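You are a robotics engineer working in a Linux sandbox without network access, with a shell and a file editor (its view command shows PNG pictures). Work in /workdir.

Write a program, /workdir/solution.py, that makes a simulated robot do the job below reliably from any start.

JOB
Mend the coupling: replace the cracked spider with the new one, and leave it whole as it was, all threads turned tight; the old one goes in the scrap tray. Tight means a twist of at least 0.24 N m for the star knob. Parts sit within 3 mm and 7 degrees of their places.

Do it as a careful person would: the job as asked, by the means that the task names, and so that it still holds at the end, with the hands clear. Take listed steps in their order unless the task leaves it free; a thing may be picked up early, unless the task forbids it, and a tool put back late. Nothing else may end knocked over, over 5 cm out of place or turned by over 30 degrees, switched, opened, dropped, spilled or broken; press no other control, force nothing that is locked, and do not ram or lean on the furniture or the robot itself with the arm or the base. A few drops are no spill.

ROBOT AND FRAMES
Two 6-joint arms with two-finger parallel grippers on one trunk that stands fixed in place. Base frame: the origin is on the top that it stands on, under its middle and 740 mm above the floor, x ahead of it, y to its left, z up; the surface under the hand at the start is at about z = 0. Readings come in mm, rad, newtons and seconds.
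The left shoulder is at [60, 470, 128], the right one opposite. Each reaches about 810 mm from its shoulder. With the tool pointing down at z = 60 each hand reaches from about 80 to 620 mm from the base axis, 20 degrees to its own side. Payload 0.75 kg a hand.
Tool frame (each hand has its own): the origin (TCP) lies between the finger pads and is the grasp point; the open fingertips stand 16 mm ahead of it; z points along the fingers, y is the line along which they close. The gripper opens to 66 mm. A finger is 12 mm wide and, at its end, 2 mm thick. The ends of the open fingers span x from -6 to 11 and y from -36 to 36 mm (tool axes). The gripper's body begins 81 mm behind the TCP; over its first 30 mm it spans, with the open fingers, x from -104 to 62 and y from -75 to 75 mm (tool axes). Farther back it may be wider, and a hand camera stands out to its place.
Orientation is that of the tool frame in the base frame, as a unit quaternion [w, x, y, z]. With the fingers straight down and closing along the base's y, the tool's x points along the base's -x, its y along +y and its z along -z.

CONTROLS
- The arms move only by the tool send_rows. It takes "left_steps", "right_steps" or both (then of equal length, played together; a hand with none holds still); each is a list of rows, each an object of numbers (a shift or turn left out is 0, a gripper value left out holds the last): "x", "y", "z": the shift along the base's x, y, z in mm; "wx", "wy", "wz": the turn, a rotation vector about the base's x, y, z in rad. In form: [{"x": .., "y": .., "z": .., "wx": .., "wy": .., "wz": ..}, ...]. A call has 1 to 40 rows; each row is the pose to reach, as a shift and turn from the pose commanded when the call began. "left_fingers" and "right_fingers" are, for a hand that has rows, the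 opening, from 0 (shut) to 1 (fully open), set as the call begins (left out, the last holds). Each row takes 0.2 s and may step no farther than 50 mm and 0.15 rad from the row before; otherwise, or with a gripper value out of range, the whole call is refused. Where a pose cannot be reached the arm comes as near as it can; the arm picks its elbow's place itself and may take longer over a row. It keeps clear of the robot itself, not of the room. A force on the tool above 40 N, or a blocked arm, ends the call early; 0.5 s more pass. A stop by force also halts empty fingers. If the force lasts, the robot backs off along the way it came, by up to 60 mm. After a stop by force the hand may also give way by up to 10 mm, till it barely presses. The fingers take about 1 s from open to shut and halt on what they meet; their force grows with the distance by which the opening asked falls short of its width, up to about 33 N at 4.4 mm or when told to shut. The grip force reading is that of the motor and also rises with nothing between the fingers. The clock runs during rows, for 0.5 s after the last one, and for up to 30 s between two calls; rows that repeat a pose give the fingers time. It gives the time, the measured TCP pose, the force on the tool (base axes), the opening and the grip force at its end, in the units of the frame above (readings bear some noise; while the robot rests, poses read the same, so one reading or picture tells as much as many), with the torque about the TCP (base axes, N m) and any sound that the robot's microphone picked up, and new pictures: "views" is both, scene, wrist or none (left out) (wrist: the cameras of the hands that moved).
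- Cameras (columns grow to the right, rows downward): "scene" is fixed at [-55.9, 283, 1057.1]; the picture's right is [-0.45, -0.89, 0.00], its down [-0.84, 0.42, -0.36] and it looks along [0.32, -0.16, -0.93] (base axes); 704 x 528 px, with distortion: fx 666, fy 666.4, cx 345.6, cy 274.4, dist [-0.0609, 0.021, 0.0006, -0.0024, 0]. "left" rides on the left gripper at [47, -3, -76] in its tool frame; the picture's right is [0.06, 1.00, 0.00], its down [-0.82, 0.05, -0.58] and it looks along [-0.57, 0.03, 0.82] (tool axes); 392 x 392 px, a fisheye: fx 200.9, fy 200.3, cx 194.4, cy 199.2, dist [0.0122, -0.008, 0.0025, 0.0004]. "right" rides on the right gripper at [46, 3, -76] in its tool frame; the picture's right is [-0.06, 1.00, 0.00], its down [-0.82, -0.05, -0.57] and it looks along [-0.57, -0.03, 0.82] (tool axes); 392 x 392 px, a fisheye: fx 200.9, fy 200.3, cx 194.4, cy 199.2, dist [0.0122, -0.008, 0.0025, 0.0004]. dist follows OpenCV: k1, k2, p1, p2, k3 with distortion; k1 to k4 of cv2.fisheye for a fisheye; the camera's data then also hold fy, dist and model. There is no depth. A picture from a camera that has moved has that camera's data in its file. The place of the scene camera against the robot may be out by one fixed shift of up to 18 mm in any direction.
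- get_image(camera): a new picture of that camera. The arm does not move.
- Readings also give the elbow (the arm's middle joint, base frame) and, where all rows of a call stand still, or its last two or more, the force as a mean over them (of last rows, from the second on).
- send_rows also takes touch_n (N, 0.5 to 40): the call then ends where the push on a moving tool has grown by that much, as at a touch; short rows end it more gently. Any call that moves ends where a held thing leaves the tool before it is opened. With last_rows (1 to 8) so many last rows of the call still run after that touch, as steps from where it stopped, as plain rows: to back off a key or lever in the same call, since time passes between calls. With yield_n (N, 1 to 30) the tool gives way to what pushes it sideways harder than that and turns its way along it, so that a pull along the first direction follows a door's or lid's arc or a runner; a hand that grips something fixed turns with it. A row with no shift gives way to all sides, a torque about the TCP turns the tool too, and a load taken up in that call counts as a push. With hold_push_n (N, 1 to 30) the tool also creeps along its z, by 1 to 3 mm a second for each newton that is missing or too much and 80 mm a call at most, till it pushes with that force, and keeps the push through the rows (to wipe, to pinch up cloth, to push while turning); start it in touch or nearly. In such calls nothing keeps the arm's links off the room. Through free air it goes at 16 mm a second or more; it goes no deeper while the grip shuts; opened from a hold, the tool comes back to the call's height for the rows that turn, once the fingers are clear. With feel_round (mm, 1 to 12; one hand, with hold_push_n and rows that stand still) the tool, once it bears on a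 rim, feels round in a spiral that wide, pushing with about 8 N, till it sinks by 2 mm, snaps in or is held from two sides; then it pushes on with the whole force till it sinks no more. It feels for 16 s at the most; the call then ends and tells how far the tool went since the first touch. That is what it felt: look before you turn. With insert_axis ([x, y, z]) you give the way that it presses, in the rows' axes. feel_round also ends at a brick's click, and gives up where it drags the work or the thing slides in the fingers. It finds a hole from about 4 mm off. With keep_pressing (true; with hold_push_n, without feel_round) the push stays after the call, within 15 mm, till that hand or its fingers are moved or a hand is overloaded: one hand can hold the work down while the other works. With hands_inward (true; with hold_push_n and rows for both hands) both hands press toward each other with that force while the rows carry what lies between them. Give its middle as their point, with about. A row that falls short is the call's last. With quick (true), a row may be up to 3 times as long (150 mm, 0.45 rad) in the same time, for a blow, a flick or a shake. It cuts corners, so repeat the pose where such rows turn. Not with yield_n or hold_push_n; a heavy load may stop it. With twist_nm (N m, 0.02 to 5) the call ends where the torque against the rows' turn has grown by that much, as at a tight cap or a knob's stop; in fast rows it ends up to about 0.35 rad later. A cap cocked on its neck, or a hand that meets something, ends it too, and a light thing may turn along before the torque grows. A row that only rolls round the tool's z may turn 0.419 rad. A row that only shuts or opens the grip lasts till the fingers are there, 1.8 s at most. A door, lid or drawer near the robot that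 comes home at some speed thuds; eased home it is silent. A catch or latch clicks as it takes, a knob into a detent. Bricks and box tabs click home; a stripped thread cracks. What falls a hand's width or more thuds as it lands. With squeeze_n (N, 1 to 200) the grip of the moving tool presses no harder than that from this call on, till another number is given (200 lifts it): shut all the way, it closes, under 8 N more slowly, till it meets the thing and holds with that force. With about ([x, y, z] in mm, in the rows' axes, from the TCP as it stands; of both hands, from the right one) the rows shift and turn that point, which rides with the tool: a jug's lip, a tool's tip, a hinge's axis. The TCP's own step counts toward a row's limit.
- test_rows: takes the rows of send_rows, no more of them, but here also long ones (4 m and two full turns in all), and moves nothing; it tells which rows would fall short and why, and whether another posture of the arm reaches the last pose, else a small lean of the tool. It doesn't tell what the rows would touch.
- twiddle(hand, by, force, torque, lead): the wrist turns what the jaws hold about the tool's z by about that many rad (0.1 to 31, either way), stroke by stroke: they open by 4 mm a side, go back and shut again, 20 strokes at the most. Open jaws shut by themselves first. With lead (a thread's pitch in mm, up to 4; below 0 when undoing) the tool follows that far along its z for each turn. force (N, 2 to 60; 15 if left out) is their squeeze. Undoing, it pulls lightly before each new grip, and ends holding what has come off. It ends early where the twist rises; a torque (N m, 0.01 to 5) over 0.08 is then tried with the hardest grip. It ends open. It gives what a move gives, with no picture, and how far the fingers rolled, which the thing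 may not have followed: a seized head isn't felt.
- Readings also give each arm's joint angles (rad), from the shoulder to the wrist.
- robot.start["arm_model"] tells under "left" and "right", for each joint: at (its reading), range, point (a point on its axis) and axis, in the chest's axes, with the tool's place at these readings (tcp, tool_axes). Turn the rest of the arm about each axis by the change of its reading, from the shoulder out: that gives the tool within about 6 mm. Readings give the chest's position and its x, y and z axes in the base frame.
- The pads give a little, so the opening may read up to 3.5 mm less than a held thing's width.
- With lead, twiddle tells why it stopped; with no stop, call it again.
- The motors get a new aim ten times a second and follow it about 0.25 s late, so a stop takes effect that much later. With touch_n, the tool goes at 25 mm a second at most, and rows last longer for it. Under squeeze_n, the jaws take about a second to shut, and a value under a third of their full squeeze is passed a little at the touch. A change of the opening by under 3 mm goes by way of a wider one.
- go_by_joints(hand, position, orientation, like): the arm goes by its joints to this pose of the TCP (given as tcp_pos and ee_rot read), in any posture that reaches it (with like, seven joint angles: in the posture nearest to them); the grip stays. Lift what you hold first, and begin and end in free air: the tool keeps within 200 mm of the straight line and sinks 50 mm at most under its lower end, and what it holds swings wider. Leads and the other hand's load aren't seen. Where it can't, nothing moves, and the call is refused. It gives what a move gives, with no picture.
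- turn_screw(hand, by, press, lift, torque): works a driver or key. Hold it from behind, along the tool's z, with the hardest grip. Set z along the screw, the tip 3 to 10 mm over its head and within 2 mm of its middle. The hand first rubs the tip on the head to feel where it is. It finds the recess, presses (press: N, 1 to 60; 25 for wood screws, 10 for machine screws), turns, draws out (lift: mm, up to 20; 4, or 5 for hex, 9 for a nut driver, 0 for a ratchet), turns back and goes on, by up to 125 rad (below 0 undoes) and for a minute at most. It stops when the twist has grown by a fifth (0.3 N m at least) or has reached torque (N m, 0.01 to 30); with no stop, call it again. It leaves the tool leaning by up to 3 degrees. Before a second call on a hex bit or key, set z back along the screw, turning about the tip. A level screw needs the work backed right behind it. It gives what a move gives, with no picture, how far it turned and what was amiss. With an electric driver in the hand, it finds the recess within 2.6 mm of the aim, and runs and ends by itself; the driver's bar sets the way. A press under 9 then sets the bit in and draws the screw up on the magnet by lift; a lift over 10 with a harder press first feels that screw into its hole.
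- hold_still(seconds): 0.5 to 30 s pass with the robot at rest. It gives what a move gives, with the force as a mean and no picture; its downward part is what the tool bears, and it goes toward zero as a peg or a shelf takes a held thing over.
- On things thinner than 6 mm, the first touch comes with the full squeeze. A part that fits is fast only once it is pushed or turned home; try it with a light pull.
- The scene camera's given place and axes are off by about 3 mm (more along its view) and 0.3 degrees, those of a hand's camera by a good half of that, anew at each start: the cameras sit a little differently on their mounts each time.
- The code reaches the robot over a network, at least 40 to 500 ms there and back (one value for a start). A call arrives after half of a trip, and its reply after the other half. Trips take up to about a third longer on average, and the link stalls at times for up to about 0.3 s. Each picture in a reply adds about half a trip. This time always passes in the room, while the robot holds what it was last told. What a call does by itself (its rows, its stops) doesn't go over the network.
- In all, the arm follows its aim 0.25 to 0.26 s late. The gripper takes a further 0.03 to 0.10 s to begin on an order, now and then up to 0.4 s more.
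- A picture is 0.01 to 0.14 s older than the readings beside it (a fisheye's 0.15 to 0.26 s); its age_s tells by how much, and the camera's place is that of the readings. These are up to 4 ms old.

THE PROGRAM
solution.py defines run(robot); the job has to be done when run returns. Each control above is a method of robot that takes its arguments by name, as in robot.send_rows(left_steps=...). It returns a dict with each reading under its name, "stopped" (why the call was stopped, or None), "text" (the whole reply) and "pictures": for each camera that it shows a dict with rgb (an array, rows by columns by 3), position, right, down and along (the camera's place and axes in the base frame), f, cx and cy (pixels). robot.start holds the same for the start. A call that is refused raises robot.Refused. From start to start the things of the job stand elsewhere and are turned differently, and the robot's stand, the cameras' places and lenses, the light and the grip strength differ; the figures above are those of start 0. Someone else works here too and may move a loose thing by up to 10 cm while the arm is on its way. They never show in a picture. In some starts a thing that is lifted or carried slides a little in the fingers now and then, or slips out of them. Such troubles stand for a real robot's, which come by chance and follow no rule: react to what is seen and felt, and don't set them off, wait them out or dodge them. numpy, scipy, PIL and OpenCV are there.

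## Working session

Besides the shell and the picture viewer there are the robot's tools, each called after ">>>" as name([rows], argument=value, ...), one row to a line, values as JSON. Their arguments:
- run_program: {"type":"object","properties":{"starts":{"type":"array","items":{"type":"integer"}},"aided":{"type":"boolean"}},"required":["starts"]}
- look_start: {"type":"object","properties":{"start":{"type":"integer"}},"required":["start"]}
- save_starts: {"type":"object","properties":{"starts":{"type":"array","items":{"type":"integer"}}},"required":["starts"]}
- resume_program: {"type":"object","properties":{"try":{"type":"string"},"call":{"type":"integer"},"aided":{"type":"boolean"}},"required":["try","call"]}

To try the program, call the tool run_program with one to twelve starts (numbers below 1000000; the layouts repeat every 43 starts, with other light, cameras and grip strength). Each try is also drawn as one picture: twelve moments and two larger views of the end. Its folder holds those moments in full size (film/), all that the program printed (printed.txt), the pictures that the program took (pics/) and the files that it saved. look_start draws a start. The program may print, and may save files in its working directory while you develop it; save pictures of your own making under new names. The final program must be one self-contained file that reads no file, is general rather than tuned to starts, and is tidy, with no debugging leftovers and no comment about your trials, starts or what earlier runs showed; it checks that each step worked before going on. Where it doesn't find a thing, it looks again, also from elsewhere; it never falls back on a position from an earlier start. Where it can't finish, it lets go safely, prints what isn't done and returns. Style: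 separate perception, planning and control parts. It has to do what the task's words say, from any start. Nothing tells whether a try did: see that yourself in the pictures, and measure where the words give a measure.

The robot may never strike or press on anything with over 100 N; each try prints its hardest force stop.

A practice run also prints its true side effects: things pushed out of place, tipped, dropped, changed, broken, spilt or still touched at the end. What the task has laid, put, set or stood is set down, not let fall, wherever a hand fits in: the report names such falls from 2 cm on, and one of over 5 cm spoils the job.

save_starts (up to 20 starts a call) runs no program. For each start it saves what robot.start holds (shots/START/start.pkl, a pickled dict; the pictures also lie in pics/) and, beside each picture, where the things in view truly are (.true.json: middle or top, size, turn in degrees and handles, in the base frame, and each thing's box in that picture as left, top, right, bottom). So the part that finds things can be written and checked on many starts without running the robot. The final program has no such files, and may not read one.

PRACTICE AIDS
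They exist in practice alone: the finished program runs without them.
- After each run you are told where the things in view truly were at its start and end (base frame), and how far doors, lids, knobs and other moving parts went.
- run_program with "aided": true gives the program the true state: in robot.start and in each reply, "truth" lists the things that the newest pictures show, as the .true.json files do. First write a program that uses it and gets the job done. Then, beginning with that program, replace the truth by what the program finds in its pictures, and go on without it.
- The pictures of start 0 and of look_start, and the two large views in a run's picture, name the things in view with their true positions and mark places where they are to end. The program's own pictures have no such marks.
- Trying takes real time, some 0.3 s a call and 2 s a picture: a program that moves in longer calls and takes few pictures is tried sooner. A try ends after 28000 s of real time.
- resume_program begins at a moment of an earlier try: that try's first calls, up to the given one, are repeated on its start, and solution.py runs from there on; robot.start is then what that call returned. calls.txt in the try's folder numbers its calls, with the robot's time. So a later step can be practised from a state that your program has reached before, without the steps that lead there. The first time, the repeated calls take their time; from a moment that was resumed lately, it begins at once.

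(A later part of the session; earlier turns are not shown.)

```bash
cd /workdir; cat src/j_steps.py; cat t38.py; cat exp8.py
```

```text
# ======================================================================================
# Control, part 3: the steps of the repair. Each can be tried again, and then goes on with what is left of it.
# ======================================================================================

STROKE = 300 * DEG    # five lobes of a knob
SNUG, TIGHT = 0.2, 0.5


class Repair(Worker):
    def steps(self):
        bench = self.bench
        yield "find the parts", self.survey
        yield from ((f"take off the {part.name}", partial(self.take_off, part)) for part in (*bench.knobs, bench.bridge, bench.hub))
        yield "put the cracked spider in the scrap tray", partial(self.scrap, bench.old_spider)
        yield from ((f"fit the {part.name}", partial(self.fit, part)) for part in (bench.new_spider, bench.hub, bench.bridge))
        yield from ((f"screw the {knob.name} tight", partial(self.screw_on, knob)) for knob in bench.knobs)
        yield "move the hands clear", self.stand_clear

    def at_axis(self):
        """The arm for all work at the coupling's axis, and its tool's yaw there: the fingers then keep well away from the posts."""
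        fixture = self.bench.fixture.pose
        arm = self.nearest_arm(self.bench.seat(self.bench.bridge)[:3, 3])
        azimuth = arm.kinematics.azimuth(fixture[:3, 3])
        return arm, azimuth + wrap(yaw_of(fixture) - azimuth, np.pi)

    # ---- taking apart ----

    def reach_for_knob(self, arm, knob, sense):
        """Get round the knob with as much of the wrist's turn ahead, in this sense, as its lobes allow."""
        back = arm.kinematics.azimuth(knob.position) - sense * (ROLL_LIMIT - 32 * DEG) - yaw_of(knob.pose)
        self.reach_for(arm, knob, grip_on(KNOB, back - wrap(back, KNOB.symmetry)))
        self.clasp(arm, knob)

    def turn_knob(self, arm, knob, sense, step=ROW_ROLL, push=0.5, **options):
        """One stroke, to the end of the wrist's turn."""
        before = arm.joints[-1]
        arm.ease(UP * sense * push)
        arm.roll(sense * ROLL_LIMIT - arm.kinematics.roll(arm.tool), step, **options)
        travel = sense * PITCH * abs(arm.joints[-1] - before) / (2 * np.pi)
        knob.pose = upright(knob.position + UP * travel, tool_yaw(arm.tool))
        TRACE('stroke', knob.position[2], arm.tool[:3, 3], arm.twist, arm.force, arm.joints[-1])

    def grip_anew(self, arm, knob, sense):
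        arm.roll(-sense * STROKE, opening=KNOB.grip_width + 15, wait=2)
        goal = upright(knob.position, tool_yaw(arm.tool)) @ grip_on(KNOB)
        miss = difference(goal, arm.tool)
        TRACE('back', miss[:3])
        if 1.5 < max(norm(miss[:2]), 0.6 * abs(miss[2])) < 10:
            arm.settle(goal, 1.2, 3)
        if norm(difference(goal, arm.tool)[:3]) > 4.5:
            raise Mishap(f"the hand has strayed from the {knob.name}")
        self.clasp(arm, knob)

    def unscrew(self, arm, knob):
        self.reach_for_knob(arm, knob, 1)
        for _ in range(14):
            self.turn_knob(arm, knob, 1)
            if knob.position[2] > KNOB.seat_height + KNOB.thread + 0.5:
                height = arm.tool[2, 3]
                arm.rise(7, 3.5)
                TRACE('pull', arm.tool[2, 3] - height, arm.force)
                if arm.tool[2, 3] > height + 3:
                    return self.lift(arm, knob, 14)
                arm.ease()
            self.grip_anew(arm, knob, 1)
        raise Failure(f"the {knob.name} does not come off")

    def lift_out(self, part):
        arm, yaw = self.at_axis()
        self.pick_up(arm, part, grip_on(part.kind, yaw - yaw_of(self.bench.fixture.pose)))

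    def take_off(self, part):
        while part.state != LOOSE:
            if part.state == LOST:
                self.hunt(part)
            elif part.state == HELD:
                self.park(self.holder(part))
            elif part.kind is KNOB:
                self.unscrew(self.nearest_arm(part.position + UP * 60), part)
            else:
                self.lift_out(part)

    def scrap(self, part):
        tray = self.bench.tray
        if part.state == LOST:
            self.hunt(part)
        if part.state == SEATED:
            arm, yaw = self.at_axis()
            self.travel(arm, tool_pose(part.position + UP * 90, yaw))
            fit = self.bench.match(self.look(arm), part, part.pose, [1.5, 1.5, 5, 0.15, 0.15, 0.1], 6)
            if fit:
                part.seen_at(fit.pose)
            self.lift_out(part)
        if tray.state == LOST:
            self.hunt(tray)
        arm = self.holder(part)
        if arm is None or plan_drop(self.bench, part, arm.grip, arm.kinematics) is None:
            arm = self.nearest_arm(tray.position)
            self.fetch(arm, part, part.kind.grip_yaws)
        for rise, limit in ((2 * HOVER, 25), (HOVER, 6)):
            place = plan_drop(self.bench, part, arm.grip, arm.kinematics)
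            if place is None:
                raise Failure("the scrap tray is out of reach")
            self.travel(arm, shifted(place @ inverse(arm.grip), UP * rise))
            if self.sight(arm, tray) > limit:
                raise Mishap("the scrap tray has been moved")
        self.lower(arm, place)
        if np.any(np.abs(apply(inverse(tray.pose), part.position)[:2]) > (40, 25)):
            raise Mishap(f"the {part.name} does not lie in the tray")

    # ---- putting together ----

    def fit(self, part):
        (arm, yaw), seat = self.at_axis(), self.bench.seat(part)
        self.fetch(arm, part, yaw - yaw_of(seat) + np.arange(0, 2 * np.pi - 0.1, part.standing.symmetry))
        self.put_in(arm, seat, yaw)
        self.let_go(arm, part, SEATED)
        self.check_seat(arm, part, 3.0)

    def check_seat(self, arm, part, tolerance):
        """See that the part has stayed in its seat."""
        seat = self.bench.seat(part)
        for _ in range(3):
            part.pose = upright(seat[:3, 3], yaw_of(part.pose if part.kind is KNOB else seat))
            if self.bench.track(self.look(arm), part):
                TRACE('seated', part.name, part.position - seat[:3, 3])
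                if norm(part.position - seat[:3, 3]) < tolerance:
                    return
            arm.roll(-np.sign(arm.kinematics.roll(arm.tool)) * 25 * DEG)
        part.state = LOST
        raise Mishap(f"the {part.name} does not sit rightly")

    def screw_on(self, knob):
        seat = self.bench.seat(knob)
        arm = self.nearest_arm(seat[:3, 3] + UP * 60)
        if knob.state == LOST:
            self.hunt(knob)
        if knob.state != SEATED:
            self.start_on_stud(arm, knob)
        for _ in range(6):
            self.reach_for_knob(arm, knob, -1)
            if self.tighten(arm, knob):
                break
            self.run_down(arm, knob)
        else:
            raise Mishap(f"the {knob.name} does not get tight")
        self.leave_knob(arm)
        if knob.position[2] > seat[2, 3] + 4:
            self.unscrew(arm, knob)
            raise Mishap(f"the {knob.name} bound before it was down")
        self.check_seat(arm, knob, 5.0)

    def start_on_stud(self, arm, knob):
        """Set the knob on its stud, give it a first turn under a light push, and leave it."""
        start = self.bench.seat(knob)[:3, 3] + UP * KNOB.thread
        self.fetch(arm, knob, KNOB.grip_yaws)
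        yaw = arm.kinematics.azimuth(start) + ROLL_LIMIT - 10 * DEG
        self.put_in(arm, upright(start - UP * KNOB.thread, yaw - tool_yaw(inverse(arm.grip))), yaw)
        knob.pose = upright(start)
        self.turn_knob(arm, knob, -1, push=2.5, twist_nm=SNUG, may_stop=True)
        if (arm.tool @ arm.grip)[2, 3] > start[2] + 3:
            raise Mishap(f"the {knob.name} has not stayed on its stud")
        knob.state, arm.part = SEATED, None
        self.leave_knob(arm)

    def run_down(self, arm, knob):
        """Turn the knob on till its twist rises, or the hand must be placed anew, and leave it."""
        for _ in range(12):
            self.turn_knob(arm, knob, -1, 0.25, twist_nm=SNUG, may_stop=True)
            if arm.unsure:
                break
            self.grip_anew(arm, knob, -1)
        self.leave_knob(arm)

    def tighten(self, arm, knob):
        """Turn on in small steps till the twist is reached. False if the knob still runs freely."""
        arm.ease()
        twists = [0.0]
        while np.mean(twists[-2:]) < TIGHT and len(twists) < (40 if twists[-1] > SNUG else 12):
            arm.roll(-0.035)
            twists.append(arm.twist)
        TRACE('tight', np.array(twists), arm.width, knob.position[2], arm.tool[2, 3], arm.force)
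        arm.roll(0.05)
        knob.pose = upright(knob.position, tool_yaw(arm.tool))
        return np.mean(twists[-2:]) >= TIGHT

    def leave_knob(self, arm):
        arm.play([arm.command] * 3, KNOB.grip_width + 15)
        arm.rise(HOVER)

    def stand_clear(self):
        for arm in sorted(self.arms, key=lambda arm: arm.resting):
            if not arm.resting:
                self.rest(arm)

    def give_up(self):
        """Set down whatever is held, and draw the hands away."""
        for arm in self.arms:
            with contextlib.suppress(Failure):
                attempt(self, lambda: arm.part and self.park(arm), 3)
        with contextlib.suppress(Failure):
            self.draw_back()
            attempt(self, self.stand_clear, 2)


def attempt(repair, step, tries=8):
    for left in reversed(range(tries)):
        try:
            return step()
        except Mishap as mishap:
            TRACE('MISHAP', mishap)
            if not left:
                raise
            with contextlib.suppress(Mishap):
                repair.draw_back()


def run(robot):
    repair = Repair(robot)
    steps = list(repair.steps())
    for done, (name, step) in enumerate(steps):
        TRACE('STEP', name, repair.arms[0].reply['clock'], repair.arms[1].reply['clock'])
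        try:
            attempt(repair, step)
        except Failure as failure:
            TRACE('FAILED', failure)
            repair.give_up()
            print(f"Stopped, as {failure}. Not done: {'; '.join(name for name, _ in steps[done:])}.")
            return
    print("The coupling is mended.")
from t34 import *
ims=[]
for run,c0,calls in (('020_start10',225,[226,237,240,547]),('020_start7',158,[159,161,165,167]),('020_start2',246,[247,250,252,256])):
    K=loadlooks(run)
    for run,c,name,ks,t,g0 in hunts(run):
        if c!=c0: continue
        ks=[min(K,key=lambda k:abs(k['call']-c)) for c in calls]
        V,b,part=scene(ks,g0,name); last=part.middle
        for n in (2,3,4):
            t0=time.time(); l=b.lump(V[:n],part,last); print(run,n,len(l),l.mean(0) if len(l) else '',t['centre'],[p.round().tolist() for p in b.strays(V[:n],part,last)][:4],round(time.time()-t0,1))
        part.lay(part.standing,upright(l.mean(0)-part.standing.solids[0].centre)); dev.TRACE=print
        b.identify(V,part); dev.TRACE=lambda *a:None
        print('looks',[T[:3,3].round().tolist() for T in plan_looks(b,Kinematics(loadlog(run)[0]['arm_model']['right'],pose((0,0,128))),part.middle,slant_offsets(part.standing),b.bodies([part]))])
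        for v in V: ims.append(crop(draw(v,[part],2,b.bodies([part])),v,part.middle,300,2))
cv2.imwrite('v/p.png',np.vstack([np.hstack(ims[i:i+4]) for i in range(0,12,4)]))

RNG=np.random.default_rng(int(time.time()*1e6)%1000003)
CHANCE={'bridge':0.4,'upper hub':0.65,'left star knob':0.3,'right star knob':0.3,'new spider':0.1,'cracked spider':0.1}
DROPPED=set()
_follow=Arm.follow
def follow(self,path,opening=None):
    part=self.part
    if part and part.name not in DROPPED and norm(path[-1][:2,3]-path[0][:2,3])>90 and RNG.random()<CHANCE[part.name]:
        DROPPED.add(part.name)
        k=max(1,int(len(path)*RNG.uniform(0,1)))
        _follow(self,path[:k])
        TRACE('EVENT DROP',part.name,(self.tool@self.grip)[:3,3])
        _follow(self,path[k:k+1] or path[-1:],min(66,self.width+12)); self.play([self.command]*2)
        self.play([self.command]*5,0)
        raise Mishap('injected drop')
    return _follow(self,path,opening)
Arm.follow=follow
def screw_on(self,knob):
    seat=self.bench.seat(knob); arm=self.nearest_arm(seat[:3,3]+UP*60)
    if knob.state==LOST: self.hunt(knob)
    if knob.state!=SEATED: self.start_on_stud(arm,knob)
Repair.screw_on=screw_on
```

```bash
cd /workdir; cat src/g_plan.py
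```

```text
# ======================================================================================
# Planning: reach, clearance, grips, places to set things down and the ways between them.
# ======================================================================================

FULL_OPENING = 66.0
ROLL_LIMIT, BEND_LIMIT = 160 * DEG, 122 * DEG
HOVER = 45.0
CAMERA_AT = (47.0, 0.0, -76.0)
TRUNK_RADIUS = 32.0
LEAN_FADES = ((1.0, 1), (0.75, 3))   # the share of its lean that the tool keeps over either end of a way, and how fast that fades
LEANS = np.array([0, -12, 12, -20, 20, -28, 28, -35, 35, -42, 42]) * DEG


class Failure(Exception):
    """A step could not be done."""


class Kinematics:
    def __init__(self, model, chest):
        moving = [k for k, axis in enumerate(model["axis"]) if norm(np.array(axis)) > 0.5]
        self.moving, self.rest = moving, np.array(model["at"])[moving]
        self.points = apply(chest, np.array(model["point"])[moving])
        self.axes = unit(np.array(model["axis"])[moving]) @ chest[:3, :3].T
        self.tool = chest @ pose(model["tcp"], Rotation.from_matrix(np.array(model["tool_axes"]).T).as_matrix())
        self.shoulder, elbow, wrist = self.points[[1, 2, 4]]
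        self.upper_arm, self.forearm, self.hand_length = norm(np.diff([self.shoulder, elbow, wrist, self.tool[:3, 3]], axis=0))
        self.span = self.upper_arm + self.forearm

    def forward(self, joints):
        """The tool's pose and the Jacobian of its nudge."""
        T, points, axes = np.eye(4), [], []
        for point, axis, rotation in zip(self.points, self.axes, turn(self.axes * (joints - self.rest)[:, None])):
            points.append(apply(T, point))
            axes.append(T[:3, :3] @ axis)
            T = T @ pose(point - rotation @ point, rotation)
        T = T @ self.tool
        return T, np.vstack([np.cross(axes, T[:3, 3] - np.array(points)).T, np.array(axes).T])

    def solve(self, T, joints):
        """The joint angles for a pose, in the posture that `joints` is in."""
        joints, scale = joints.copy(), np.array([1, 1, 1, 200, 200, 200])
        for _ in range(40):
            now, J = self.forward(joints)
            miss, J = difference(T, now) * scale, J * scale[:, None]
            step = np.linalg.solve(J.T @ J + 4 * np.eye(6), J.T @ miss)
            joints += step * min(1, 0.4 / max(np.abs(step).max(), 1e-9))
            if norm(miss) < 0.02:
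                break
        return wrap(joints)

    def azimuth(self, position):
        return np.arctan2(position[..., 1] - self.shoulder[1], position[..., 0] - self.shoulder[0])

    def roll(self, T):
        """The wrist's turn from its middle position, for a tool that points down."""
        return wrap(np.arctan2(-T[..., 0, 1], T[..., 1, 1]) - self.azimuth(T[..., :3, 3]))

    def wrist(self, T, rise=0.0):
        """Where the wrist is, from the shoulder, with the tool at this pose raised by `rise`."""
        return T[..., :3, 3] + UP * rise - self.hand_length * T[..., :3, 2] - self.shoulder

    def wrist_angles(self, T, rise=0.0):
        """How far the wrist is bent too much or too little (below zero: neither), and its turn, for a tool that leans."""
        wrist = self.wrist(T, rise)
        length = norm(wrist)[..., None]
        cosine = (length ** 2 + self.forearm ** 2 - self.upper_arm ** 2) / (2 * length * self.forearm)
        slope = np.arcsin(wrist[..., 2:] / length) - np.arccos(np.clip(cosine, -1, 1))
        outward = unit(wrist * [1, 1, 0])
        x, y, z = np.einsum("...i,...ij->j...", outward * np.cos(slope) + UP * np.sin(slope), T[..., :3, :3])
        downward = np.sum((outward * np.sin(slope) - UP * np.cos(slope)) * T[..., :3, 2], -1)
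        return np.maximum(np.arctan2(np.hypot(x, y), z) - BEND_LIMIT, 0.3 - downward), np.arctan2(-y, -x)

    def spare_reach(self, T, rise=0.0):
        """How much farther the arm could stretch, or fold, at this pose raised by `rise`."""
        wrist = self.wrist(T, rise)
        return np.minimum(self.span - norm(wrist), norm(wrist[..., :2]) - 170)

    def within_reach(self, T):
        wrist = self.wrist(T)
        return shifted(T, -unit(wrist) * max(norm(wrist) - self.span + 1.5, 0))


def hand_points(opening):
    """Points, in the tool frame, on the fingers and on the gripper's body."""
    sections = [(16, -2.5, 7.5, 2), (0, -8, 11, 9), (-15, -13, 15, 16), (-31, -19, 20, 23), (-52, -29, 30, 30)]
    fingers = [(x, sign * (opening / 2 + y), z) for z, back, front, thick in sections
               for x in (back, front) for y in (0, thick) for sign in (-1, 1)]
    body = itertools.product(np.linspace(-104, 62, 10), np.linspace(-75, 75, 9), [-81])
    rim = itertools.product(np.linspace(-104, 62, 4), np.linspace(-75, 75, 4), [-150])
    wrist = itertools.product((-55, 55), (-55, 55), [-235])
    return np.array([*fingers, *body, *rim, *wrist])


def grip_on(kind, yaw=0.0, lean=0.0):
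    """The tool's pose in the frame of a part that it holds. A lean swings it about the ends of the pads."""
    return inverse(kind.rest) @ tool_pose((0, 0, kind.grip_height - 10 + 5 * abs(lean)), yaw, lean) @ pose((0, 0, -10))


def all_grips(kind, leans=(0,)):
    return [grip_on(kind, yaw, lean) for lean in leans for yaw in kind.grip_yaws]


def squared(part):
    """The part's pose with just the tilt of its rest, about its middle."""
    stand, half = part.pose @ inverse(part.kind.rest), UP * part.kind.depth / 2
    return upright(apply(stand, half) - half, yaw_of(stand)) @ part.kind.rest


def rests_for(part, hold, worst):
    """The rests (kind, pose), from upright to `worst`, into which a hand that holds the part so can lay it."""
    body = hand_points(0)[hand_points(0)[:, 2] < -60]
    for kind in part.kinds:
        spins = [kind.rest @ upright((0, 0, 0), spin) for spin in np.arange(0, 2 * np.pi - 0.01, part.standing.symmetry)]
        rest = min(spins, key=lambda T: (T @ hold)[2, 2])
        if tilt_of(rest @ hold) > 126 * DEG and apply(rest @ hold, body)[:, 2].min() > 8:
            yield kind, rest
        if kind is worst:
            return


def raising_grips(part, kind):
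    """The grips with which a part can be brought from this fallen rest into a better one."""
    return [hold for hold in all_grips(kind, LEANS) if any(better is not kind for better, _ in rests_for(part, hold, kind))]


class Obstacles:
    """The heights of everything on the bench, but for some parts or solids. Pictures do not show the free room
    over a thing's foot: `slope` is how steeply unknown things are taken to rise from there."""

    def __init__(self, bench, but=(), slope=np.inf):
        self.height = bench.ground.height.astype(np.float32)
        known = [body for body in bench.bodies() if getattr(body, "state", SEATED) != HELD]
        for body in known:
            self.height[ndimage.binary_dilation(shadow(body.corners()), iterations=3)] = 0
        self.height[~ndimage.binary_opening(self.height > 0, np.ones((2, 2)))] = 0
        inward = np.maximum(ndimage.distance_transform_edt(self.height > 0), 1) * CELL
        self.height = np.minimum(self.height, 20 + slope * inward)
        for body, solid in ((body, solid) for body in known if body not in but for solid in body.solids if solid not in but):
            corners = apply(body.pose, solid.corners())
            loops = [apply(body.pose, np.c_[loop, np.full(len(loop), solid.z1)])[:, :2] for loop in (solid.outline, *solid.holes)]
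            cells = shadow(corners) if tilt_of(body.pose) > 20 * DEG else cover(loops)
            self.height = np.maximum(self.height, cells * corners[:, 2].max())
        self.height[[0, -1]] = self.height[:, [0, -1]] = CEILING
        beside_trunk = norm(bench.ground.grid) > TRUNK_RADIUS
        self.distance = np.array([cv2.distanceTransform((beside_trunk & (self.height <= max(z - 3, 0))).astype(np.uint8), cv2.DIST_L2, 5)
                                  for z in np.arange(0, CEILING + 2 * LEVEL, LEVEL)]).clip(0, 50) * CELL

    def clearance(self, poses, points):
        """At each pose, the least level distance from any of the points to something as high as it."""
        points = spread_out(poses, points)
        level = np.clip(points[..., 2] // LEVEL, 0, len(self.distance) - 1).astype(int)
        return self.distance[(level, *cell_of(points))].min(-1)

    def rise_needed(self, poses, points, margin):
        """How far each pose must be raised for the points to pass over everything within the margin."""
        size = 2 * int(margin / CELL) + 1
        height = cv2.dilate(self.height.astype(np.float32), cv2.getStructuringElement(cv2.MORPH_ELLIPSE, (size, size)))
        points = spread_out(poses, points)
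        return (height[cell_of(points)] + margin - points[..., 2]).max(-1)


def grip_costs(kinematics, obstacles, tools, opening):
    """How awkward each of these poses is for the open hand; inf where it cannot be taken."""
    clearance, spare = obstacles.clearance(tools, hand_points(opening)), kinematics.spare_reach(tools, HOVER + 15)
    strain, roll = kinematics.wrist_angles(tools, HOVER + 15)
    roll = np.maximum(np.abs(roll), np.abs(kinematics.roll(tools)))
    cost = 6 * np.exp(-clearance / 7) + 4 * np.exp(-spare / 15) + 0.15 * roll ** 2
    return np.where((clearance > 0) & (spare > -6) & (roll < ROLL_LIMIT) & (strain < 0), cost, np.inf)


def plan_grip(bench, kinematics, part, holds):
    """The best of these grips on a part that rests on the bench: its cost, and the tool's pose in the part's frame.
    One that has been tried at this place before is less liked."""
    tools = squared(part) @ np.array(holds)
    costs = np.min([grip_costs(kinematics, Obstacles(bench, [part], slope), tools, open_for(part.kind)) + penalty
                    for slope, penalty in ((np.inf, 0), (2.0, 6))], 0) + 2 * np.arccos(np.clip(-tools[:, 2, 2], -1, 1))
    for tried in part.reached_at:
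        costs += 2 * (norm(tools[:, :3, 3] - tried[:3, 3]) < 10) * (norm(turn_vector(tools[:, :3, :3] @ tried[:3, :3].T)) < 15 * DEG)
    return costs.min(), holds[costs.argmin()]


def open_for(kind):
    return min(kind.grip_width + 20, FULL_OPENING)


def plan_spot(bench, part, grip, kind, rest, giver, taker, other, wanted):
    """A free place at which the arm `giver`, holding the part by `grip`, can lay it in this rest and `taker` can pick it
    up again by one of the `wanted` grips. Ground that the `other` arm reaches too is kept free for handing things over."""
    obstacles = Obstacles(bench, [part])
    spots = np.array([pose([*xy, 0]) for xy in bench_grid(14.0).reshape(-1, 2) if xy[0] > 20])
    spots = spots[obstacles.clearance(spots, np.zeros((1, 3))) > min(kind.radius, 28) + 8]
    above = spots @ grip_on(part.standing)
    spots = spots[(giver.spare_reach(above, HOVER + 15) > 3) & (taker.spare_reach(above, HOVER + 15) > 3)]
    poses = (spots[:, None] @ np.array([upright((0, 0, 0), yaw) @ rest for yaw in np.arange(12) * 30 * DEG])).reshape(-1, 4, 4)
    if len(poses) == 0:
        return None
    room = obstacles.clearance(poses, part_points(kind))
    tools = poses @ inverse(grip)
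    cost = grip_costs(giver, obstacles, tools, open_for(kind)) + np.where(room > 8, 8 * np.exp(-room / 16), np.inf)
    cost += norm(poses[:, :2, 3] - bench.fixture.pose[:2, 3]) / 200 + carry_costs(bench, part, poses[:, :2, 3])
    if taker is giver:
        cost += 1.5 * np.clip(other.spare_reach(tools, HOVER) / 60 + 1, 0, 1)
    if wanted:
        usable = np.isfinite(cost)
        alike = poses[usable] @ inverse(rest) @ kind.rest
        cost[usable] += np.min([grip_costs(taker, obstacles, alike @ hold, open_for(kind)) for hold in wanted], 0)
    TRACE('spot', part.name, round(tilt_of(rest) / DEG), cost.min(), poses[cost.argmin(), :2, 3], room[cost.argmin()], giver.roll(tools[cost.argmin()]) / DEG)
    return poses[cost.argmin()] if np.isfinite(cost.min()) else None


def carry_costs(bench, part, goals):
    """The cost of carrying the part straight to each goal, for the loose things that it would pass over."""
    ways, cost = goals - part.position[:2], np.zeros(len(goals))
    for thing in (thing for thing in bench.parts if thing.state == LOOSE):
        offset = thing.position[:2] - part.position[:2]
        nearest = ways * np.clip(ways @ offset / np.maximum(norm(ways), 1) ** 2, 0, 1)[:, None]
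        cost += 1.5 * np.exp(-np.maximum(norm(nearest - offset) - thing.kind.radius - part.kind.radius, 0) / 25)
    return cost


def plan_looks(bench, kinematics, point, offsets, blinds=()):
    """Poses from which the hand's camera sees a point from up to three sides, and none of the `blinds` hides it.
    Each has the first of these offsets (back from the point, height) that can be taken."""
    obstacles, hand, looks = Obstacles(bench), hand_points(FULL_OPENING), []
    for side in (-110, 0, 110):
        for (back, z), swing in itertools.product(offsets, (0, -30, 30)):
            yaw = kinematics.azimuth(point) + (side + swing) * DEG
            tool = tool_pose([*(point[:2] - heading(yaw) * back), z], yaw)
            eye = apply(tool, CAMERA_AT)
            if (kinematics.spare_reach(tool, 20.0) > 0 and abs(kinematics.roll(tool)) < ROLL_LIMIT
                    and obstacles.rise_needed(tool, hand, 14.0) < 0 and obstacles.clearance(tool, hand) > 12 and tool[0, 3] > 0
                    and cast(eye, unit(point - eye)[None], blinds)[0][0] > norm(point - eye)):
                looks.append(tool)
                break
    return looks


def slant_offsets(kind):
    """Offsets for close looks at a part, all with the fingers higher than it can stand."""
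    lowest = 35 + max(1.2 * kind.radius, *(solid.z1 for solid in kind.solids))
    return [(share * (lowest + rise + 12), lowest + rise) for rise, share in ((0, 0.9), (35, 0.9), (0, 1.5), (70, 0.7), (120, 0.5))]


def plan_drop(bench, part, grip, kinematics):
    """A place in the tray at which this arm can set the part down, or None."""
    obstacles = Obstacles(bench, [part, TRAY_FLOOR])
    poses = levelled(bench.tray.pose, TRAY_FLOOR.z1) @ np.array([upright((x, y, 0), yaw) for x in (-16, -8, 0, 8, 16) for y in (-6, 0, 6)
                                                         for yaw in np.arange(36) * 10 * DEG])
    room = obstacles.clearance(poses, part_points(part.kind))
    cost = grip_costs(kinematics, obstacles, poses @ inverse(grip), FULL_OPENING) + 8 * np.exp(-room / 8)
    cost += norm(poses[:, :2, 3] - bench.tray.position[:2]) / 100
    TRACE('drop', cost.min(), poses[cost.argmin(), :2, 3], room[cost.argmin()])
    return poses[cost.argmin()] if np.isfinite(cost.min()) else None


def plan_route(kinematics, obstacles, start, goal, points, margin=14.0):
    """Poses from start to goal that keep the points clear of everything, and are no higher than they must be."""
    first, last = start[:3, 3], goal[:3, 3]
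    rolls = kinematics.roll(start), kinematics.roll(goal)
    leans = [turn_vector(tool_pose(first, tool_yaw(T))[:3, :3].T @ T[:3, :3]) for T in (start, goal)]
    detours = [np.r_[heading(angle) * length, 0] for length in (60, 130) for angle in np.arange(8) * 45 * DEG]
    swing = abs(rolls[1] - rolls[0]) + abs(wrap(kinematics.azimuth(last) - kinematics.azimuth(first)))
    vias = (first + last) / 2 + np.array([np.zeros(3), *detours * int(norm(last - first) > 60 or swing > 1)])
    best = np.inf, None
    for via, (kept, haste) in itertools.product(vias, LEAN_FADES[:1 + int(norm(np.array(leans)).max() > 0.2)]):
        length = norm(via - first) + norm(last - via)
        shares = np.linspace(0, 1, 2 + int(max(length / 20, swing / 0.12, 5 * haste - 5)))
        places = np.array([np.interp(shares, (0, 0.5, 1), column) for column in zip(first, via, last)]).T
        tilts = turn(np.clip(kept - haste * np.c_[shares, 1 - shares], 0, 1) @ leans)
        poses = np.array([tool_pose(place, kinematics.azimuth(place) + np.interp(share, (0, 1), rolls)) @ pose(rotation=tilt)
                          for place, share, tilt in zip(places, shares, tilts)])
        needed = ndimage.maximum_filter1d(places[:, 2] + np.maximum(obstacles.rise_needed(poses, points, margin), 0), 2)
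        needed = np.minimum(np.maximum.accumulate(needed), np.maximum.accumulate(needed[::-1])[::-1])
        wrists = kinematics.wrist(poses)
        highest = places[:, 2] - wrists[:, 2] + np.sqrt(np.maximum((kinematics.span - 3) ** 2 - norm(wrists[:, :2]) ** 2, 0))
        poses[:, 2, 3] = np.minimum(needed, np.maximum(highest, places[:, 2]))
        short = np.maximum(needed - poses[:, 2, 3], 0).mean() + np.maximum(-kinematics.spare_reach(poses), 0).max()
        short += 100 * max(kinematics.wrist_angles(poses)[0].max(), 0) + np.maximum(4 - obstacles.clearance(poses, points), 0).max()
        cost = length + 1.5 * poses[:, 2, 3].max() + 200 * short + 10 * haste
        if cost < best[0]:
            best = cost, poses, short
    TRACE('route', first, last, len(best[1]), best[1][:, 2, 3].max(), best[2])
    return [*best[1], goal]
```

```bash
cd /workdir; cp -r src bak/src_ctx8a; cat t34.py; cat src/e_find.py
```

```text
from dev import *
import dev,re,multiprocessing as mp
dev.TRACE=lambda *a:None
TN={'left star knob':'star knob','right star knob':'star knob','bridge':'bearing bridge'}
def hunts(run):
    L=open(f'runs/{run}/trace.txt').read().split('\n'); K=loadlooks(run); g0=[x for x in K if x['ground'] is not None][0]
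    out=[]; seen=set()
    for i,l in enumerate(L):
        m=re.match(r'\[(\d+)\] HUNT (.*)',l)
        if not m: continue
        c,name=int(m[1]),m[2]; ks=[k for k in K if k['call']>c and k['held'] is None][:4]
        if not ks: continue
        tr=[t for k in ks for t in (k['truth'] or []) if t['name']==TN.get(name,name) and 'centre' in t]
        if not tr: continue
        last=ks[0]['parts'][name][1][:3,3]
        others=[p[1][:2,3] for n,p in ks[0]['parts'].items() if n!=name and 'knob' in n and 'knob' in name]
        tr=[t for t in tr if all(norm(np.array(t['centre'][:2])-o)>25 for o in others)]
        if not tr: continue
        t=tr[0]; key=(name,tuple(np.round(np.array(t['centre'])/10)))
        if key in seen: continue
        seen.add(key); out.append((run,c,name,ks,t,g0))
    return out
def scene(ks,g0,name):
    v,b,P=scene_of(ks[0]); b.ground.plain=g0['ground']==0
    b0=scene_of(g0)[1]
    for body in b0.bodies(): b.ground.plain|=ndimage.binary_dilation(shadow(body.corners()),iterations=3)
    return [scene_of(k)[0] for k in ks],b,P[name]
def one(run):
    cv2.setNumThreads(1); res=[]
    for run,c,name,ks,t,g0 in hunts(run):
        V,b,part=scene(ks,g0,name); s=f"{run[9:]} [{c}] {name[-6:]} z{t['centre'][2]:.0f} t{t['tilt']}:"
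        for n in range(1,len(V)+1):
            pl=b.strays(V[:n],part); d=[norm(p[:2,3]-t['centre'][:2]) for p in pl]
            s+=' |'+''.join('+' if x<40 else 'x' for x in d)
        res.append(s)
    return res
if __name__=='__main__':
    with mp.Pool(2) as p:
        R=sum(p.map(one,[d[5:] for d in sorted(glob.glob('runs/020_*'))]),[])
    for i in range(0,len(R),2): print(f'{R[i]:75}',*R[i+1:i+2])


# ======================================================================================
# Perception, part 3: finding things on the bench by their colour and shape.
# ======================================================================================

BENCH_LOW, BENCH_HIGH, CELL = np.array([-120.0, -560.0]), np.array([700.0, 560.0]), 4.0


def bench_grid(cell):
    """The middles of the bench's cells, as an array of x by y by 2."""
    return np.stack(np.meshgrid(*(np.arange(a, b, cell) for a, b in zip(BENCH_LOW, BENCH_HIGH)), indexing="ij"), -1)


def cover(loops):
    """The bench's cells that lie inside the first of these outlines and outside the others."""
    loops = [np.rint((loop - BENCH_LOW)[:, ::-1] / CELL * 16).astype(np.int32) for loop in loops]
    return cv2.fillPoly(np.zeros(np.ceil((BENCH_HIGH - BENCH_LOW) / CELL).astype(int), np.uint8), loops, 1, shift=4) > 0


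def shadow(points):
    """The bench's cells under the hull of these points."""
    return cover([cv2.convexHull(points[:, :2].astype(np.float32))[:, 0]])


def cell_of(points):
    cells = np.rint((np.clip(points[..., :2], BENCH_LOW, BENCH_HIGH - CELL) - BENCH_LOW) / CELL).astype(int)
    return cells[..., 0], cells[..., 1]


def colour_mask(view, material):
    """The pixels that may show this material, with the light's cast judged from the mat."""
    red, blue, light = np.moveaxis(tones(cv2.GaussianBlur(view.rgb, (0, 0), 0.7)), -1, 0)
    greenish = view.open & (red + blue < -0.24) & (np.abs(red - blue) < 0.45) & (light > 3.3)
    usual = [np.median(tone[greenish]) if greenish.sum() > 500 else known for tone, known in zip((red, blue, light), TONES[MAT])]
    warmth = red - blue - (usual[0] - usual[1]) + (TONES[MAT, 0] - TONES[MAT, 1])
    green = -(red + blue) / 2
    mat = (green > -0.27 * (usual[0] + usual[1])) & (np.abs(warmth - 0.06) < 0.25)
    if material == MAT:
        return mat
    if material == RED:
        return (warmth > 0.45) & (green < -0.15)
    if material in (ORANGE, BROWN):
        return (warmth > (0.6 if material == ORANGE else 0.4)) & (green > -0.15)
    grey = ~mat & (warmth > -0.2) & (warmth < 0.35)
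    return grey if material == BLACK else grey & (light > usual[2] - 0.5)


def footprint(kind, yaw, cell, margin=0.0):
    """The part seen from above, as a square of cells."""
    half = int((kind.radius + 14) / cell)
    picture = np.zeros((2 * half + 1,) * 2, np.uint8)
    for solid in kind.solids:
        cv2.fillPoly(picture, [np.rint(turned_2d(solid.outline, yaw)[:, ::-1] / cell + half).astype(np.int32)], 1)
    return ndimage.distance_transform_edt(picture == 0) * cell <= margin


def likely_places(view, kind, foot=0.0, count=3):
    """Upright poses at which the picture has the part's colour inside its outline and not around it."""
    cell = 3.0
    grid = bench_grid(cell)
    points = np.c_[grid.reshape(-1, 2), np.full(grid[..., 0].size, foot + 0.75 * kind.solids[0].z1)]
    pixels = view.project(points)
    seen = (view.sees(pixels) & (unit(points - view.eye)[:, 2] < -0.3)).reshape(grid.shape[:2])
    coloured = np.where(seen, view.picks(colour_mask(view, kind.colour), pixels).reshape(seen.shape), 0.3).astype(np.float32)
    yaws = np.arange(0, kind.symmetry - 1e-6, 10 * DEG) if kind is not HUB else [0.0]
    scores = []
    for yaw in yaws:
        inside, ring = footprint(kind, yaw, cell), footprint(kind, yaw, cell, 13) & ~footprint(kind, yaw, cell, 4)
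        scores.append(cv2.filter2D(coloured, -1, (inside / inside.sum() - ring / ring.sum()).astype(np.float32)))
    score, best_yaw = np.max(scores, 0), np.argmax(scores, 0)
    places = []
    while len(places) < count and score.max() > 0.3:
        at = np.unravel_index(score.argmax(), score.shape)
        places.append((float(score[at]), upright([*grid[at], foot], yaws[best_yaw[at]])))
        score[norm(grid - grid[at]) < kind.radius] = 0
    return places


def jaws_turn(views, position):
    """The yaw of a hub that stands at this position: its jaws are lighter than the shade between them."""
    outward = heading(np.arange(360) * DEG).T
    edges = np.zeros(360)
    for view in views:
        pixels = view.project(position + np.vstack([np.c_[25.7 * outward, np.full(360, z)] for z in (3, 5, 7, 9)]))
        light = tones(view.colours(pixels))[:, 2].reshape(-1, 360).mean(0)
        facing = np.clip(outward @ unit(view.eye[:2] - position[:2]) - 0.5, 0, 0.3) * view.sees(pixels).reshape(-1, 360).all(0)
        edges += ndimage.gaussian_filter1d(light, 2, order=1, mode="wrap") * facing
    score = (np.roll(edges, JAW_HALF_ANGLE) - np.roll(edges, -JAW_HALF_ANGLE)).reshape(3, 120).sum(0)
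    TRACE('jaws', score.argmax() - 60, score.max(), np.roll(score, -score.argmax())[12:-12].max())
    return (score.argmax() - 60) * DEG
```

```bash
cd /workdir; cat src/b_parts.py; cat src/h_arm.py
```

```text
# ======================================================================================
# The parts. Each has its origin on its axis, at its foot; the fixture's x runs along the bridge.
# ======================================================================================

MAT, BLUE, ORANGE, STEEL, FACE, BLACK, HOLE, RED, BROWN, BRASS, MIRROR = range(11)
COLOURS = [(105, 128, 98), (85, 110, 140), (235, 140, 50), (150, 148, 140), (205, 203, 195), (50, 48, 48), (12, 11, 11),
           (215, 50, 45), (170, 120, 65), (130, 105, 35), (80, 92, 75)]


def star_outline(lobe_at=13.4, lobe_radius=4.65, core=13.9):
    angles = np.arange(72) * 5 * DEG
    off = wrap(angles, 60 * DEG)
    chord = lobe_radius ** 2 - (lobe_at * np.sin(off)) ** 2
    radii = np.maximum(core, np.where(chord > 0, lobe_at * np.cos(off) + np.sqrt(np.abs(chord)), 0))
    return heading(angles).T * radii[:, None]


def spider_outline():
    leg = np.array([(10.2, -5.9), (11.5, -2.1), (27.5, -5.2), (28, 0), (27.5, 5.2), (11.5, 2.1)])
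    return np.vstack([turned_2d(leg, (30 + 60 * k) * DEG) for k in range(6)])


def face(material, outline, z, holes=(), trust=1.0):
    return Prism(material, outline, z - 0.02, z + 0.02, holes, trust)


POST_X, STUD_TOP, PITCH = 75.0, 151.0, 1.25
POSTS = [np.array([x, 0.0]) for x in (-POST_X, POST_X)]
FIXTURE = ([Prism(BLUE, rounded_box(210.3, 119.6, 1.5, 2), 0.8, 7), Prism(BLUE, rounded_box(88, 74, 6), 7, 55, trust=0),
            Prism(STEEL, circle(25.8, count=36), 55, 75), Prism(STEEL, circle(25), 75, 89, trust=0)]
           + [Prism(FACE, circle(6.4, (x, y), 12), 7, 12.5) for x in (-90.8, 90.8) for y in (-45.4, 45.4)]
           + [solid for at in POSTS for solid in (
               Prism(STEEL, circle(9.1, at), 7, 124.9, trust=0), face(FACE, circle(9.1, at), 125),
               Prism(STEEL, circle(3.95, at, 16), 125, STUD_TOP - 0.1, trust=0.5), face(FACE, circle(3.45, at, 16), STUD_TOP))])


@dataclass(eq=False)
class Kind:
    """A sort of loose part, as it rests on the mat, and how the hand holds it."""
    solids: list
    colour: int
    symmetry: float       # the least turn that leaves it the same
    seat_height: float    # of its foot in the fixture
    entry: float          # how far above its seat it first meets the fixture
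    grip_height: float    # of the TCP over its foot
    grip_width: float
    grip_yaws: np.ndarray
    play: float = 0.0     # the turn that its seat leaves it
    thread: float = 0.0   # how far above its seat its thread takes
    rest: np.ndarray = field(default_factory=lambda: np.eye(4))   # its pose over the point of the mat under its middle

    @property
    def radius(self):
        return max(norm(solid.outline).max() for solid in self.solids)

    @property
    def depth(self):
        """The height of its first solid, which is the one that is gripped."""
        return apply(self.rest, self.solids[0].corners())[:, 2].max()

    @property
    def fallen(self):
        return tilt_of(self.rest) > 0

    def tipped(self, tilt, solids, width, spin=(0, 0, 0), reach=10.0):
        """The same part, given a spin and then fallen over toward x. The fingers close along y, and `reach` past its middle."""
        T = pose(rotation=turn([0, tilt, 0]) @ turn(spin)) @ pose(-solids[0].centre)
        middle = -min(apply(T, solid.corners())[:, 2].min() for solid in solids)
        lying = {} if tilt > 179 * DEG else dict(symmetry=2 * np.pi, grip_yaws=np.array([0, np.pi]))
        return replace(self, solids=solids, rest=shifted(T, UP * middle), grip_height=max(middle + 16 - reach, 18.5), grip_width=width, **lying)


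def part_points(kind):
    """Points, in the part's frame, round the foot and the top of each of its solids."""
    return np.vstack([solid.contour(UP * z, 8.0)[0] for solid in kind.solids for z in (-1e4, 1e4)])


KNOB = Kind([Prism(BLACK, star_outline(), 9.1, 21), Prism(BLACK, circle(8.8), 0, 9.1),
             face(HOLE, circle(4.7, count=16), 21.05), face(HOLE, circle(4.7, count=16), -0.05)],
            BLACK, 60 * DEG, 137, 14, 24, 30.7, np.arange(6) * 60 * DEG, thread=7.5)
BRIDGE = Kind([Prism(ORANGE, rounded_box(186.1, 36.2, 18.09, 9), 0, 12, [circle(8.5)] + [circle(4.8, at, 16) for at in POSTS]),
               face(BRASS, circle(12.6), 12.05, [circle(8.5)], trust=0)],
              ORANGE, 180 * DEG, 125, 26, 19, 35.5, np.arange(2) * 180 * DEG, 0.6 * DEG)
HUB = Kind([Prism(MIRROR, circle(26, count=36), 0, 32.6, trust=0), face(STEEL, circle(26, count=36), 32.75),
            Prism(STEEL, circle(7.3), 32.75, 70), face(STEEL, circle(6.7), 74)],
           STEEL, 120 * DEG, 77, 14, 37, 50.9, np.arange(12) * 30 * DEG, 2 * DEG)
OLD_SPIDER, NEW_SPIDER = (Kind([Prism(colour, spider_outline(), 1, 15)], colour, 60 * DEG, 75, 14, 20, 54.5, np.arange(6) * 60 * DEG, 2 * DEG)
                          for colour in (BROWN, RED))
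TRAY_FLOOR = Prism(STEEL, rounded_box(124, 94, 7), 0, 4)
TRAY = Kind([Prism(STEEL, rounded_box(130, 100, 10), 0, 30, [TRAY_FLOOR.outline]), TRAY_FLOOR],
            STEEL, 180 * DEG, 0, 0, 0, 0, np.zeros(0))

JAW_HALF_ANGLE = 20   # degrees; the hub's jaws are at 60, 180 and 300
HUB_SIDE = [Prism(STEEL, circle(26, count=36), 14, 32.75), Prism(STEEL, circle(7.3), 32.75, 74), Prism(STEEL, circle(25), 0, 14, trust=0)]
# The ways in which parts lie on the mat after a fall, best first. (The bridge, whose faces are alike, topples flat from its one.)
FALLEN = {KNOB: [KNOB.tipped(tilt * DEG, KNOB.solids, 35.0, UP * 30 * DEG) for tilt in (50, 90, 180)],
          HUB: [HUB.tipped(tilt * DEG, HUB_SIDE, HUB.grip_width) for tilt in (90, 114.5)],
          BRIDGE: [BRIDGE.tipped(0, BRIDGE.solids, 11.5, (63 * DEG, 0, 0))]}
# The ways in which they may lean on other things.
PROPPED = {HUB: [HUB] + [HUB.tipped(tilt * DEG, HUB_SIDE, HUB.grip_width) for tilt in range(15, 170, 15)],
           BRIDGE: [BRIDGE] + [BRIDGE.tipped(tilt * DEG, BRIDGE.solids, BRIDGE.grip_width) for tilt in range(10, 70, 10)]
           + [BRIDGE.tipped(tilt * DEG, BRIDGE.solids, 11.5, (90 * DEG, 0, 0), 3.0) for tilt in range(0, 70, 10)]}


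# ======================================================================================
# Control, part 1: the motions of one arm.
# ======================================================================================

ROW_SHIFT, ROW_TURN, ROW_ROLL = 30.0, 0.14, 0.41
FRICTION = np.array([4.0, 12.5, 9.0, 8.0, 4.0, 4.5]) / 1000   # how far each joint trails its command
DROOP = 2.4e-5                                                # of a joint under gravity, for each mm of its lever


class Mishap(Failure):
    """A step went wrong in a way that another try may put right."""


@dataclass
class Shot:
    picture: dict
    reading: np.ndarray
    joints: np.ndarray
    width: float


def line(start, end, shift=ROW_SHIFT, angle=ROW_TURN):
    step = difference(end, start)
    count = max(1, int(np.ceil(max(norm(step[:3]) / shift, norm(step[3:]) / angle) - 1e-6)))
    return [nudged(start, step * (k + 1) / count) for k in range(count)]


class Arm:
    """Goals and `aim` are true poses of the tool; `command` and `reading` are in the robot's own, slightly wrong, terms."""

    def __init__(self, robot, side):
        start = robot.start
        self.robot, self.side = robot, side
        self.kinematics = Kinematics(start["arm_model"][side], pose(start["chest position"], np.array(start["chest axes"]).T))
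        self.calibration = Calibration(self.kinematics)
        self.read(start)
        self.command = self.aim = tool_pose(self.reading[:3, 3], tool_yaw(self.reading))
        self.trim, self.trimmings, self.lag, self.unsure = np.zeros(6), 0, np.zeros(6), False
        self.mount = self.stated_mount = inverse(self.reading) @ View(start["pictures"][side]).pose
        self.part, self.grip, self.resting = None, None, False

    def call(self, control, **arguments):
        try:
            self.read(control(**arguments))
        except self.robot.Refused as refusal:
            raise Mishap(f"a move of the {self.side} arm was refused: {refusal}") from refusal

    def read(self, reply):
        w, x, y, z = reply[self.side + "_ee_rot"]
        self.reading = pose(reply[self.side + "_tcp_pos"], Rotation.from_quat([x, y, z, w]).as_matrix())
        self.joints = np.array(reply[self.side + "_joint angles"])[self.kinematics.moving]
        self.width = reply[self.side + "_width"]
        self.force = np.array(reply[self.side + "_wrist_force"])
        self.twist = reply[self.side + "_torque"][2]
        self.reply = reply

    @property
    def tool(self):
        return nudged(self.reading, self.calibration.predict(self.joints)[0])

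    def shot(self):
        self.play([self.command], views="wrist")
        picture = self.reply["pictures"][self.side]
        self.reading = pose(self.reading[:3, 3], View(picture).pose[:3, :3] @ self.stated_mount[:3, :3].T)
        return Shot(picture, self.reading, self.joints, self.width)

    def play(self, poses, opening=None, may_stop=False, **options):
        """Send commanded poses as rows. Returns why the call was stopped, where that is allowed."""
        if opening is not None:
            options[self.side + "_fingers"] = float(np.clip(opening / FULL_OPENING, 0, 1))
        self.resting = False
        for first in range(0, len(poses), 40):
            chunk = [self.kinematics.within_reach(T) for T in poses[first:first + 40]]
            rows = [dict(zip(("x", "y", "z", "wx", "wy", "wz"), map(float, difference(T, self.command)))) for T in chunk]
            self.call(self.robot.send_rows, **{self.side + "_steps": rows}, **options)
            self.command = chunk[-1]
            stopped = self.reply["stopped"] or next((key for key in self.reply if "out of reach" in key), None)
            if stopped:
                self.lose_command()
                if not may_stop:
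                    raise Mishap(f"the {self.side} arm was stopped: {stopped}")
                return stopped
        return None

    def lose_command(self):
        """The robot has changed its command by itself, to about the one that holds the tool where it is."""
        self.command, self.aim, self.unsure = self.command_for(self.joints), self.tool, True

    def resync(self):
        """Make sure of the commanded pose by giving it outright. Only in free air."""
        x, y, z, w = map(float, Rotation.from_matrix(self.command[:3, :3]).as_quat())
        self.call(self.robot.go_by_joints, hand=self.side, position=self.command[:3, 3].tolist(), orientation=[w, x, y, z],
                  like=list(self.reply[self.side + "_joint angles"]))
        self.unsure = False

    def joints_for(self, goal):
        """The joint readings at which the tool is truly at goal."""
        joints = self.kinematics.solve(goal, self.joints)
        return self.kinematics.solve(nudged(goal, -self.calibration.predict(joints)[0]), joints)

    def command_for(self, joints):
        return self.kinematics.forward(joints + self.trim + DROOP * self.kinematics.forward(joints)[1][2])[0]

    def follow(self, path, opening=None):
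        """Go along true poses through free air."""
        if norm(difference(path[-1], self.aim)[:2]) > 60:
            self.trim, self.trimmings = np.zeros(6), 0
        first = difference(self.command, self.tool)
        last = difference(self.command_for(self.joints_for(path[-1])), path[-1])
        rows = [self.command]
        for share, T in zip(np.linspace(0, 1, len(path) + 1)[1:], path):
            rows += line(rows[-1], nudged(T, first * (1 - share) + last * share))
        self.aim, self.lag = path[-1], np.zeros(6)
        self.play(rows[1:], opening)

    def settle(self, goal, tolerance=0.5, tries=4, rise=7.0):
        """Come down on goal from a little above. Each joint arrives from the side from which a further
        descent will drive it, so its friction always lags alike and can be aimed off."""
        joints = self.joints_for(goal)
        J = self.kinematics.forward(joints)[1]
        sinking = np.linalg.solve(J, [0, 0, -1, 0, 0, 0])
        sense = np.where(np.abs(sinking) > 2e-4, np.sign(sinking), 1.0)
        sense[3] = -sense[0] * np.sign(J[:3, 0] @ J[:3, 3])
        run_up = sense * np.maximum(np.abs(sinking) * rise, 2.4 * FRICTION)
        self.aim, self.lag, self.trimmings = goal, sense * FRICTION, min(self.trimmings, 1)
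        for _ in range(tries):
            rows = [self.command_for(joints + self.lag - run_up * share) for share in (1, 1, 0.55, 0.25, 0.08, 0, 0)]
            self.play(line(self.command, rows[0], 12.0) + rows[1:])
            miss = difference(goal, self.tool)
            TRACE('settle', miss[:3], miss[3:] / DEG, self.trim * 1000, self.force)
            if miss[2] < -5 and self.force[2] > 15:
                raise Mishap(f"the {self.side} hand has come down on something")
            self.trimmings += 1
            self.trim = np.clip(self.trim + np.linalg.solve(J, miss) * max(0.9 / self.trimmings, 0.3), -0.035, 0.035)
            if norm(miss[:2]) < tolerance and abs(miss[2]) < 1.5 + tolerance and norm(miss[3:]) < (0.4 + 0.5 * tolerance) * DEG:
                return True
        return False

    def glide(self, shift, step=3.0, **options):
        """Shift the aim along a straight line, leading each joint by its friction."""
        goal = shifted(self.aim, shift)
        way = [self.joints_for(T) for T in (self.aim, *line(self.aim, goal, step))]
        moves = way[-1] - way[0]
        self.lag = np.where(np.abs(moves) > 2e-4 * norm(np.array(shift)), np.sign(moves) * FRICTION, self.lag)
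        rows = [self.command_for(joints + self.lag) for joints in way]
        self.aim = goal
        return self.play(line(self.command, rows[0]) + rows[1:], **options)

    def burden(self):
        """How hard the tool bears on something below it: the mm by which it is held back, or a like share of the force."""
        return np.array([self.tool[2, 3] - self.aim[2, 3], self.force[2] / 3])

    def sink(self, lowest, free, push=4.0, step=3.0):
        """Go straight down, at most till the aim is at `lowest`. Returns whether the burden grew by `push` over `free`."""
        while np.max(self.burden() - free) < push:
            if self.aim[2, 3] < lowest + 0.1:
                return False
            self.glide(-UP * min(step, self.aim[2, 3] - lowest), step / 2 + 0.1)
            TRACE('  sink', self.tool[:3, 3], difference(self.tool, self.aim)[:3], self.force)
        return True

    def feel_round(self):
        """Search for the hole round the place at which the held part bears, and push the part into it."""
        self.play([self.command] * 3, may_stop=True, hold_push_n=6, feel_round=3)
        self.lose_command()

    def ease(self, shift=(0, 0, 0)):
        """Stop driving the joints: command the pose that the tool is in, or one just beside it."""
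        self.aim, self.lag = shifted(self.tool, shift), np.zeros(6)
        self.play(line(self.command, self.command_for(self.joints_for(self.aim))))

    def rise(self, height, step=6.0):
        """Go straight up from where the tool is, as far as the arm reaches."""
        self.aim = self.tool
        within = [h for h in np.linspace(1, height, 12) if self.kinematics.spare_reach(self.aim, h) > 2]
        self.glide(UP * max(within, default=1.0), step)

    def set_fingers(self, opening):
        self.play([self.command] * 2, opening)

    def roll(self, angle, step=ROW_ROLL, opening=None, wait=0, **options):
        """Turn the wrist alone, anticlockwise seen from above, after `wait` rows for the fingers."""
        count = max(1, int(np.ceil(abs(angle) / step)))
        shares = [0] * wait + [(k + 1) / count for k in range(count)]
        self.aim = self.aim @ upright((0, 0, 0), -angle)
        return self.play([self.command @ upright((0, 0, 0), -angle * share) for share in shares], opening, **options)
```

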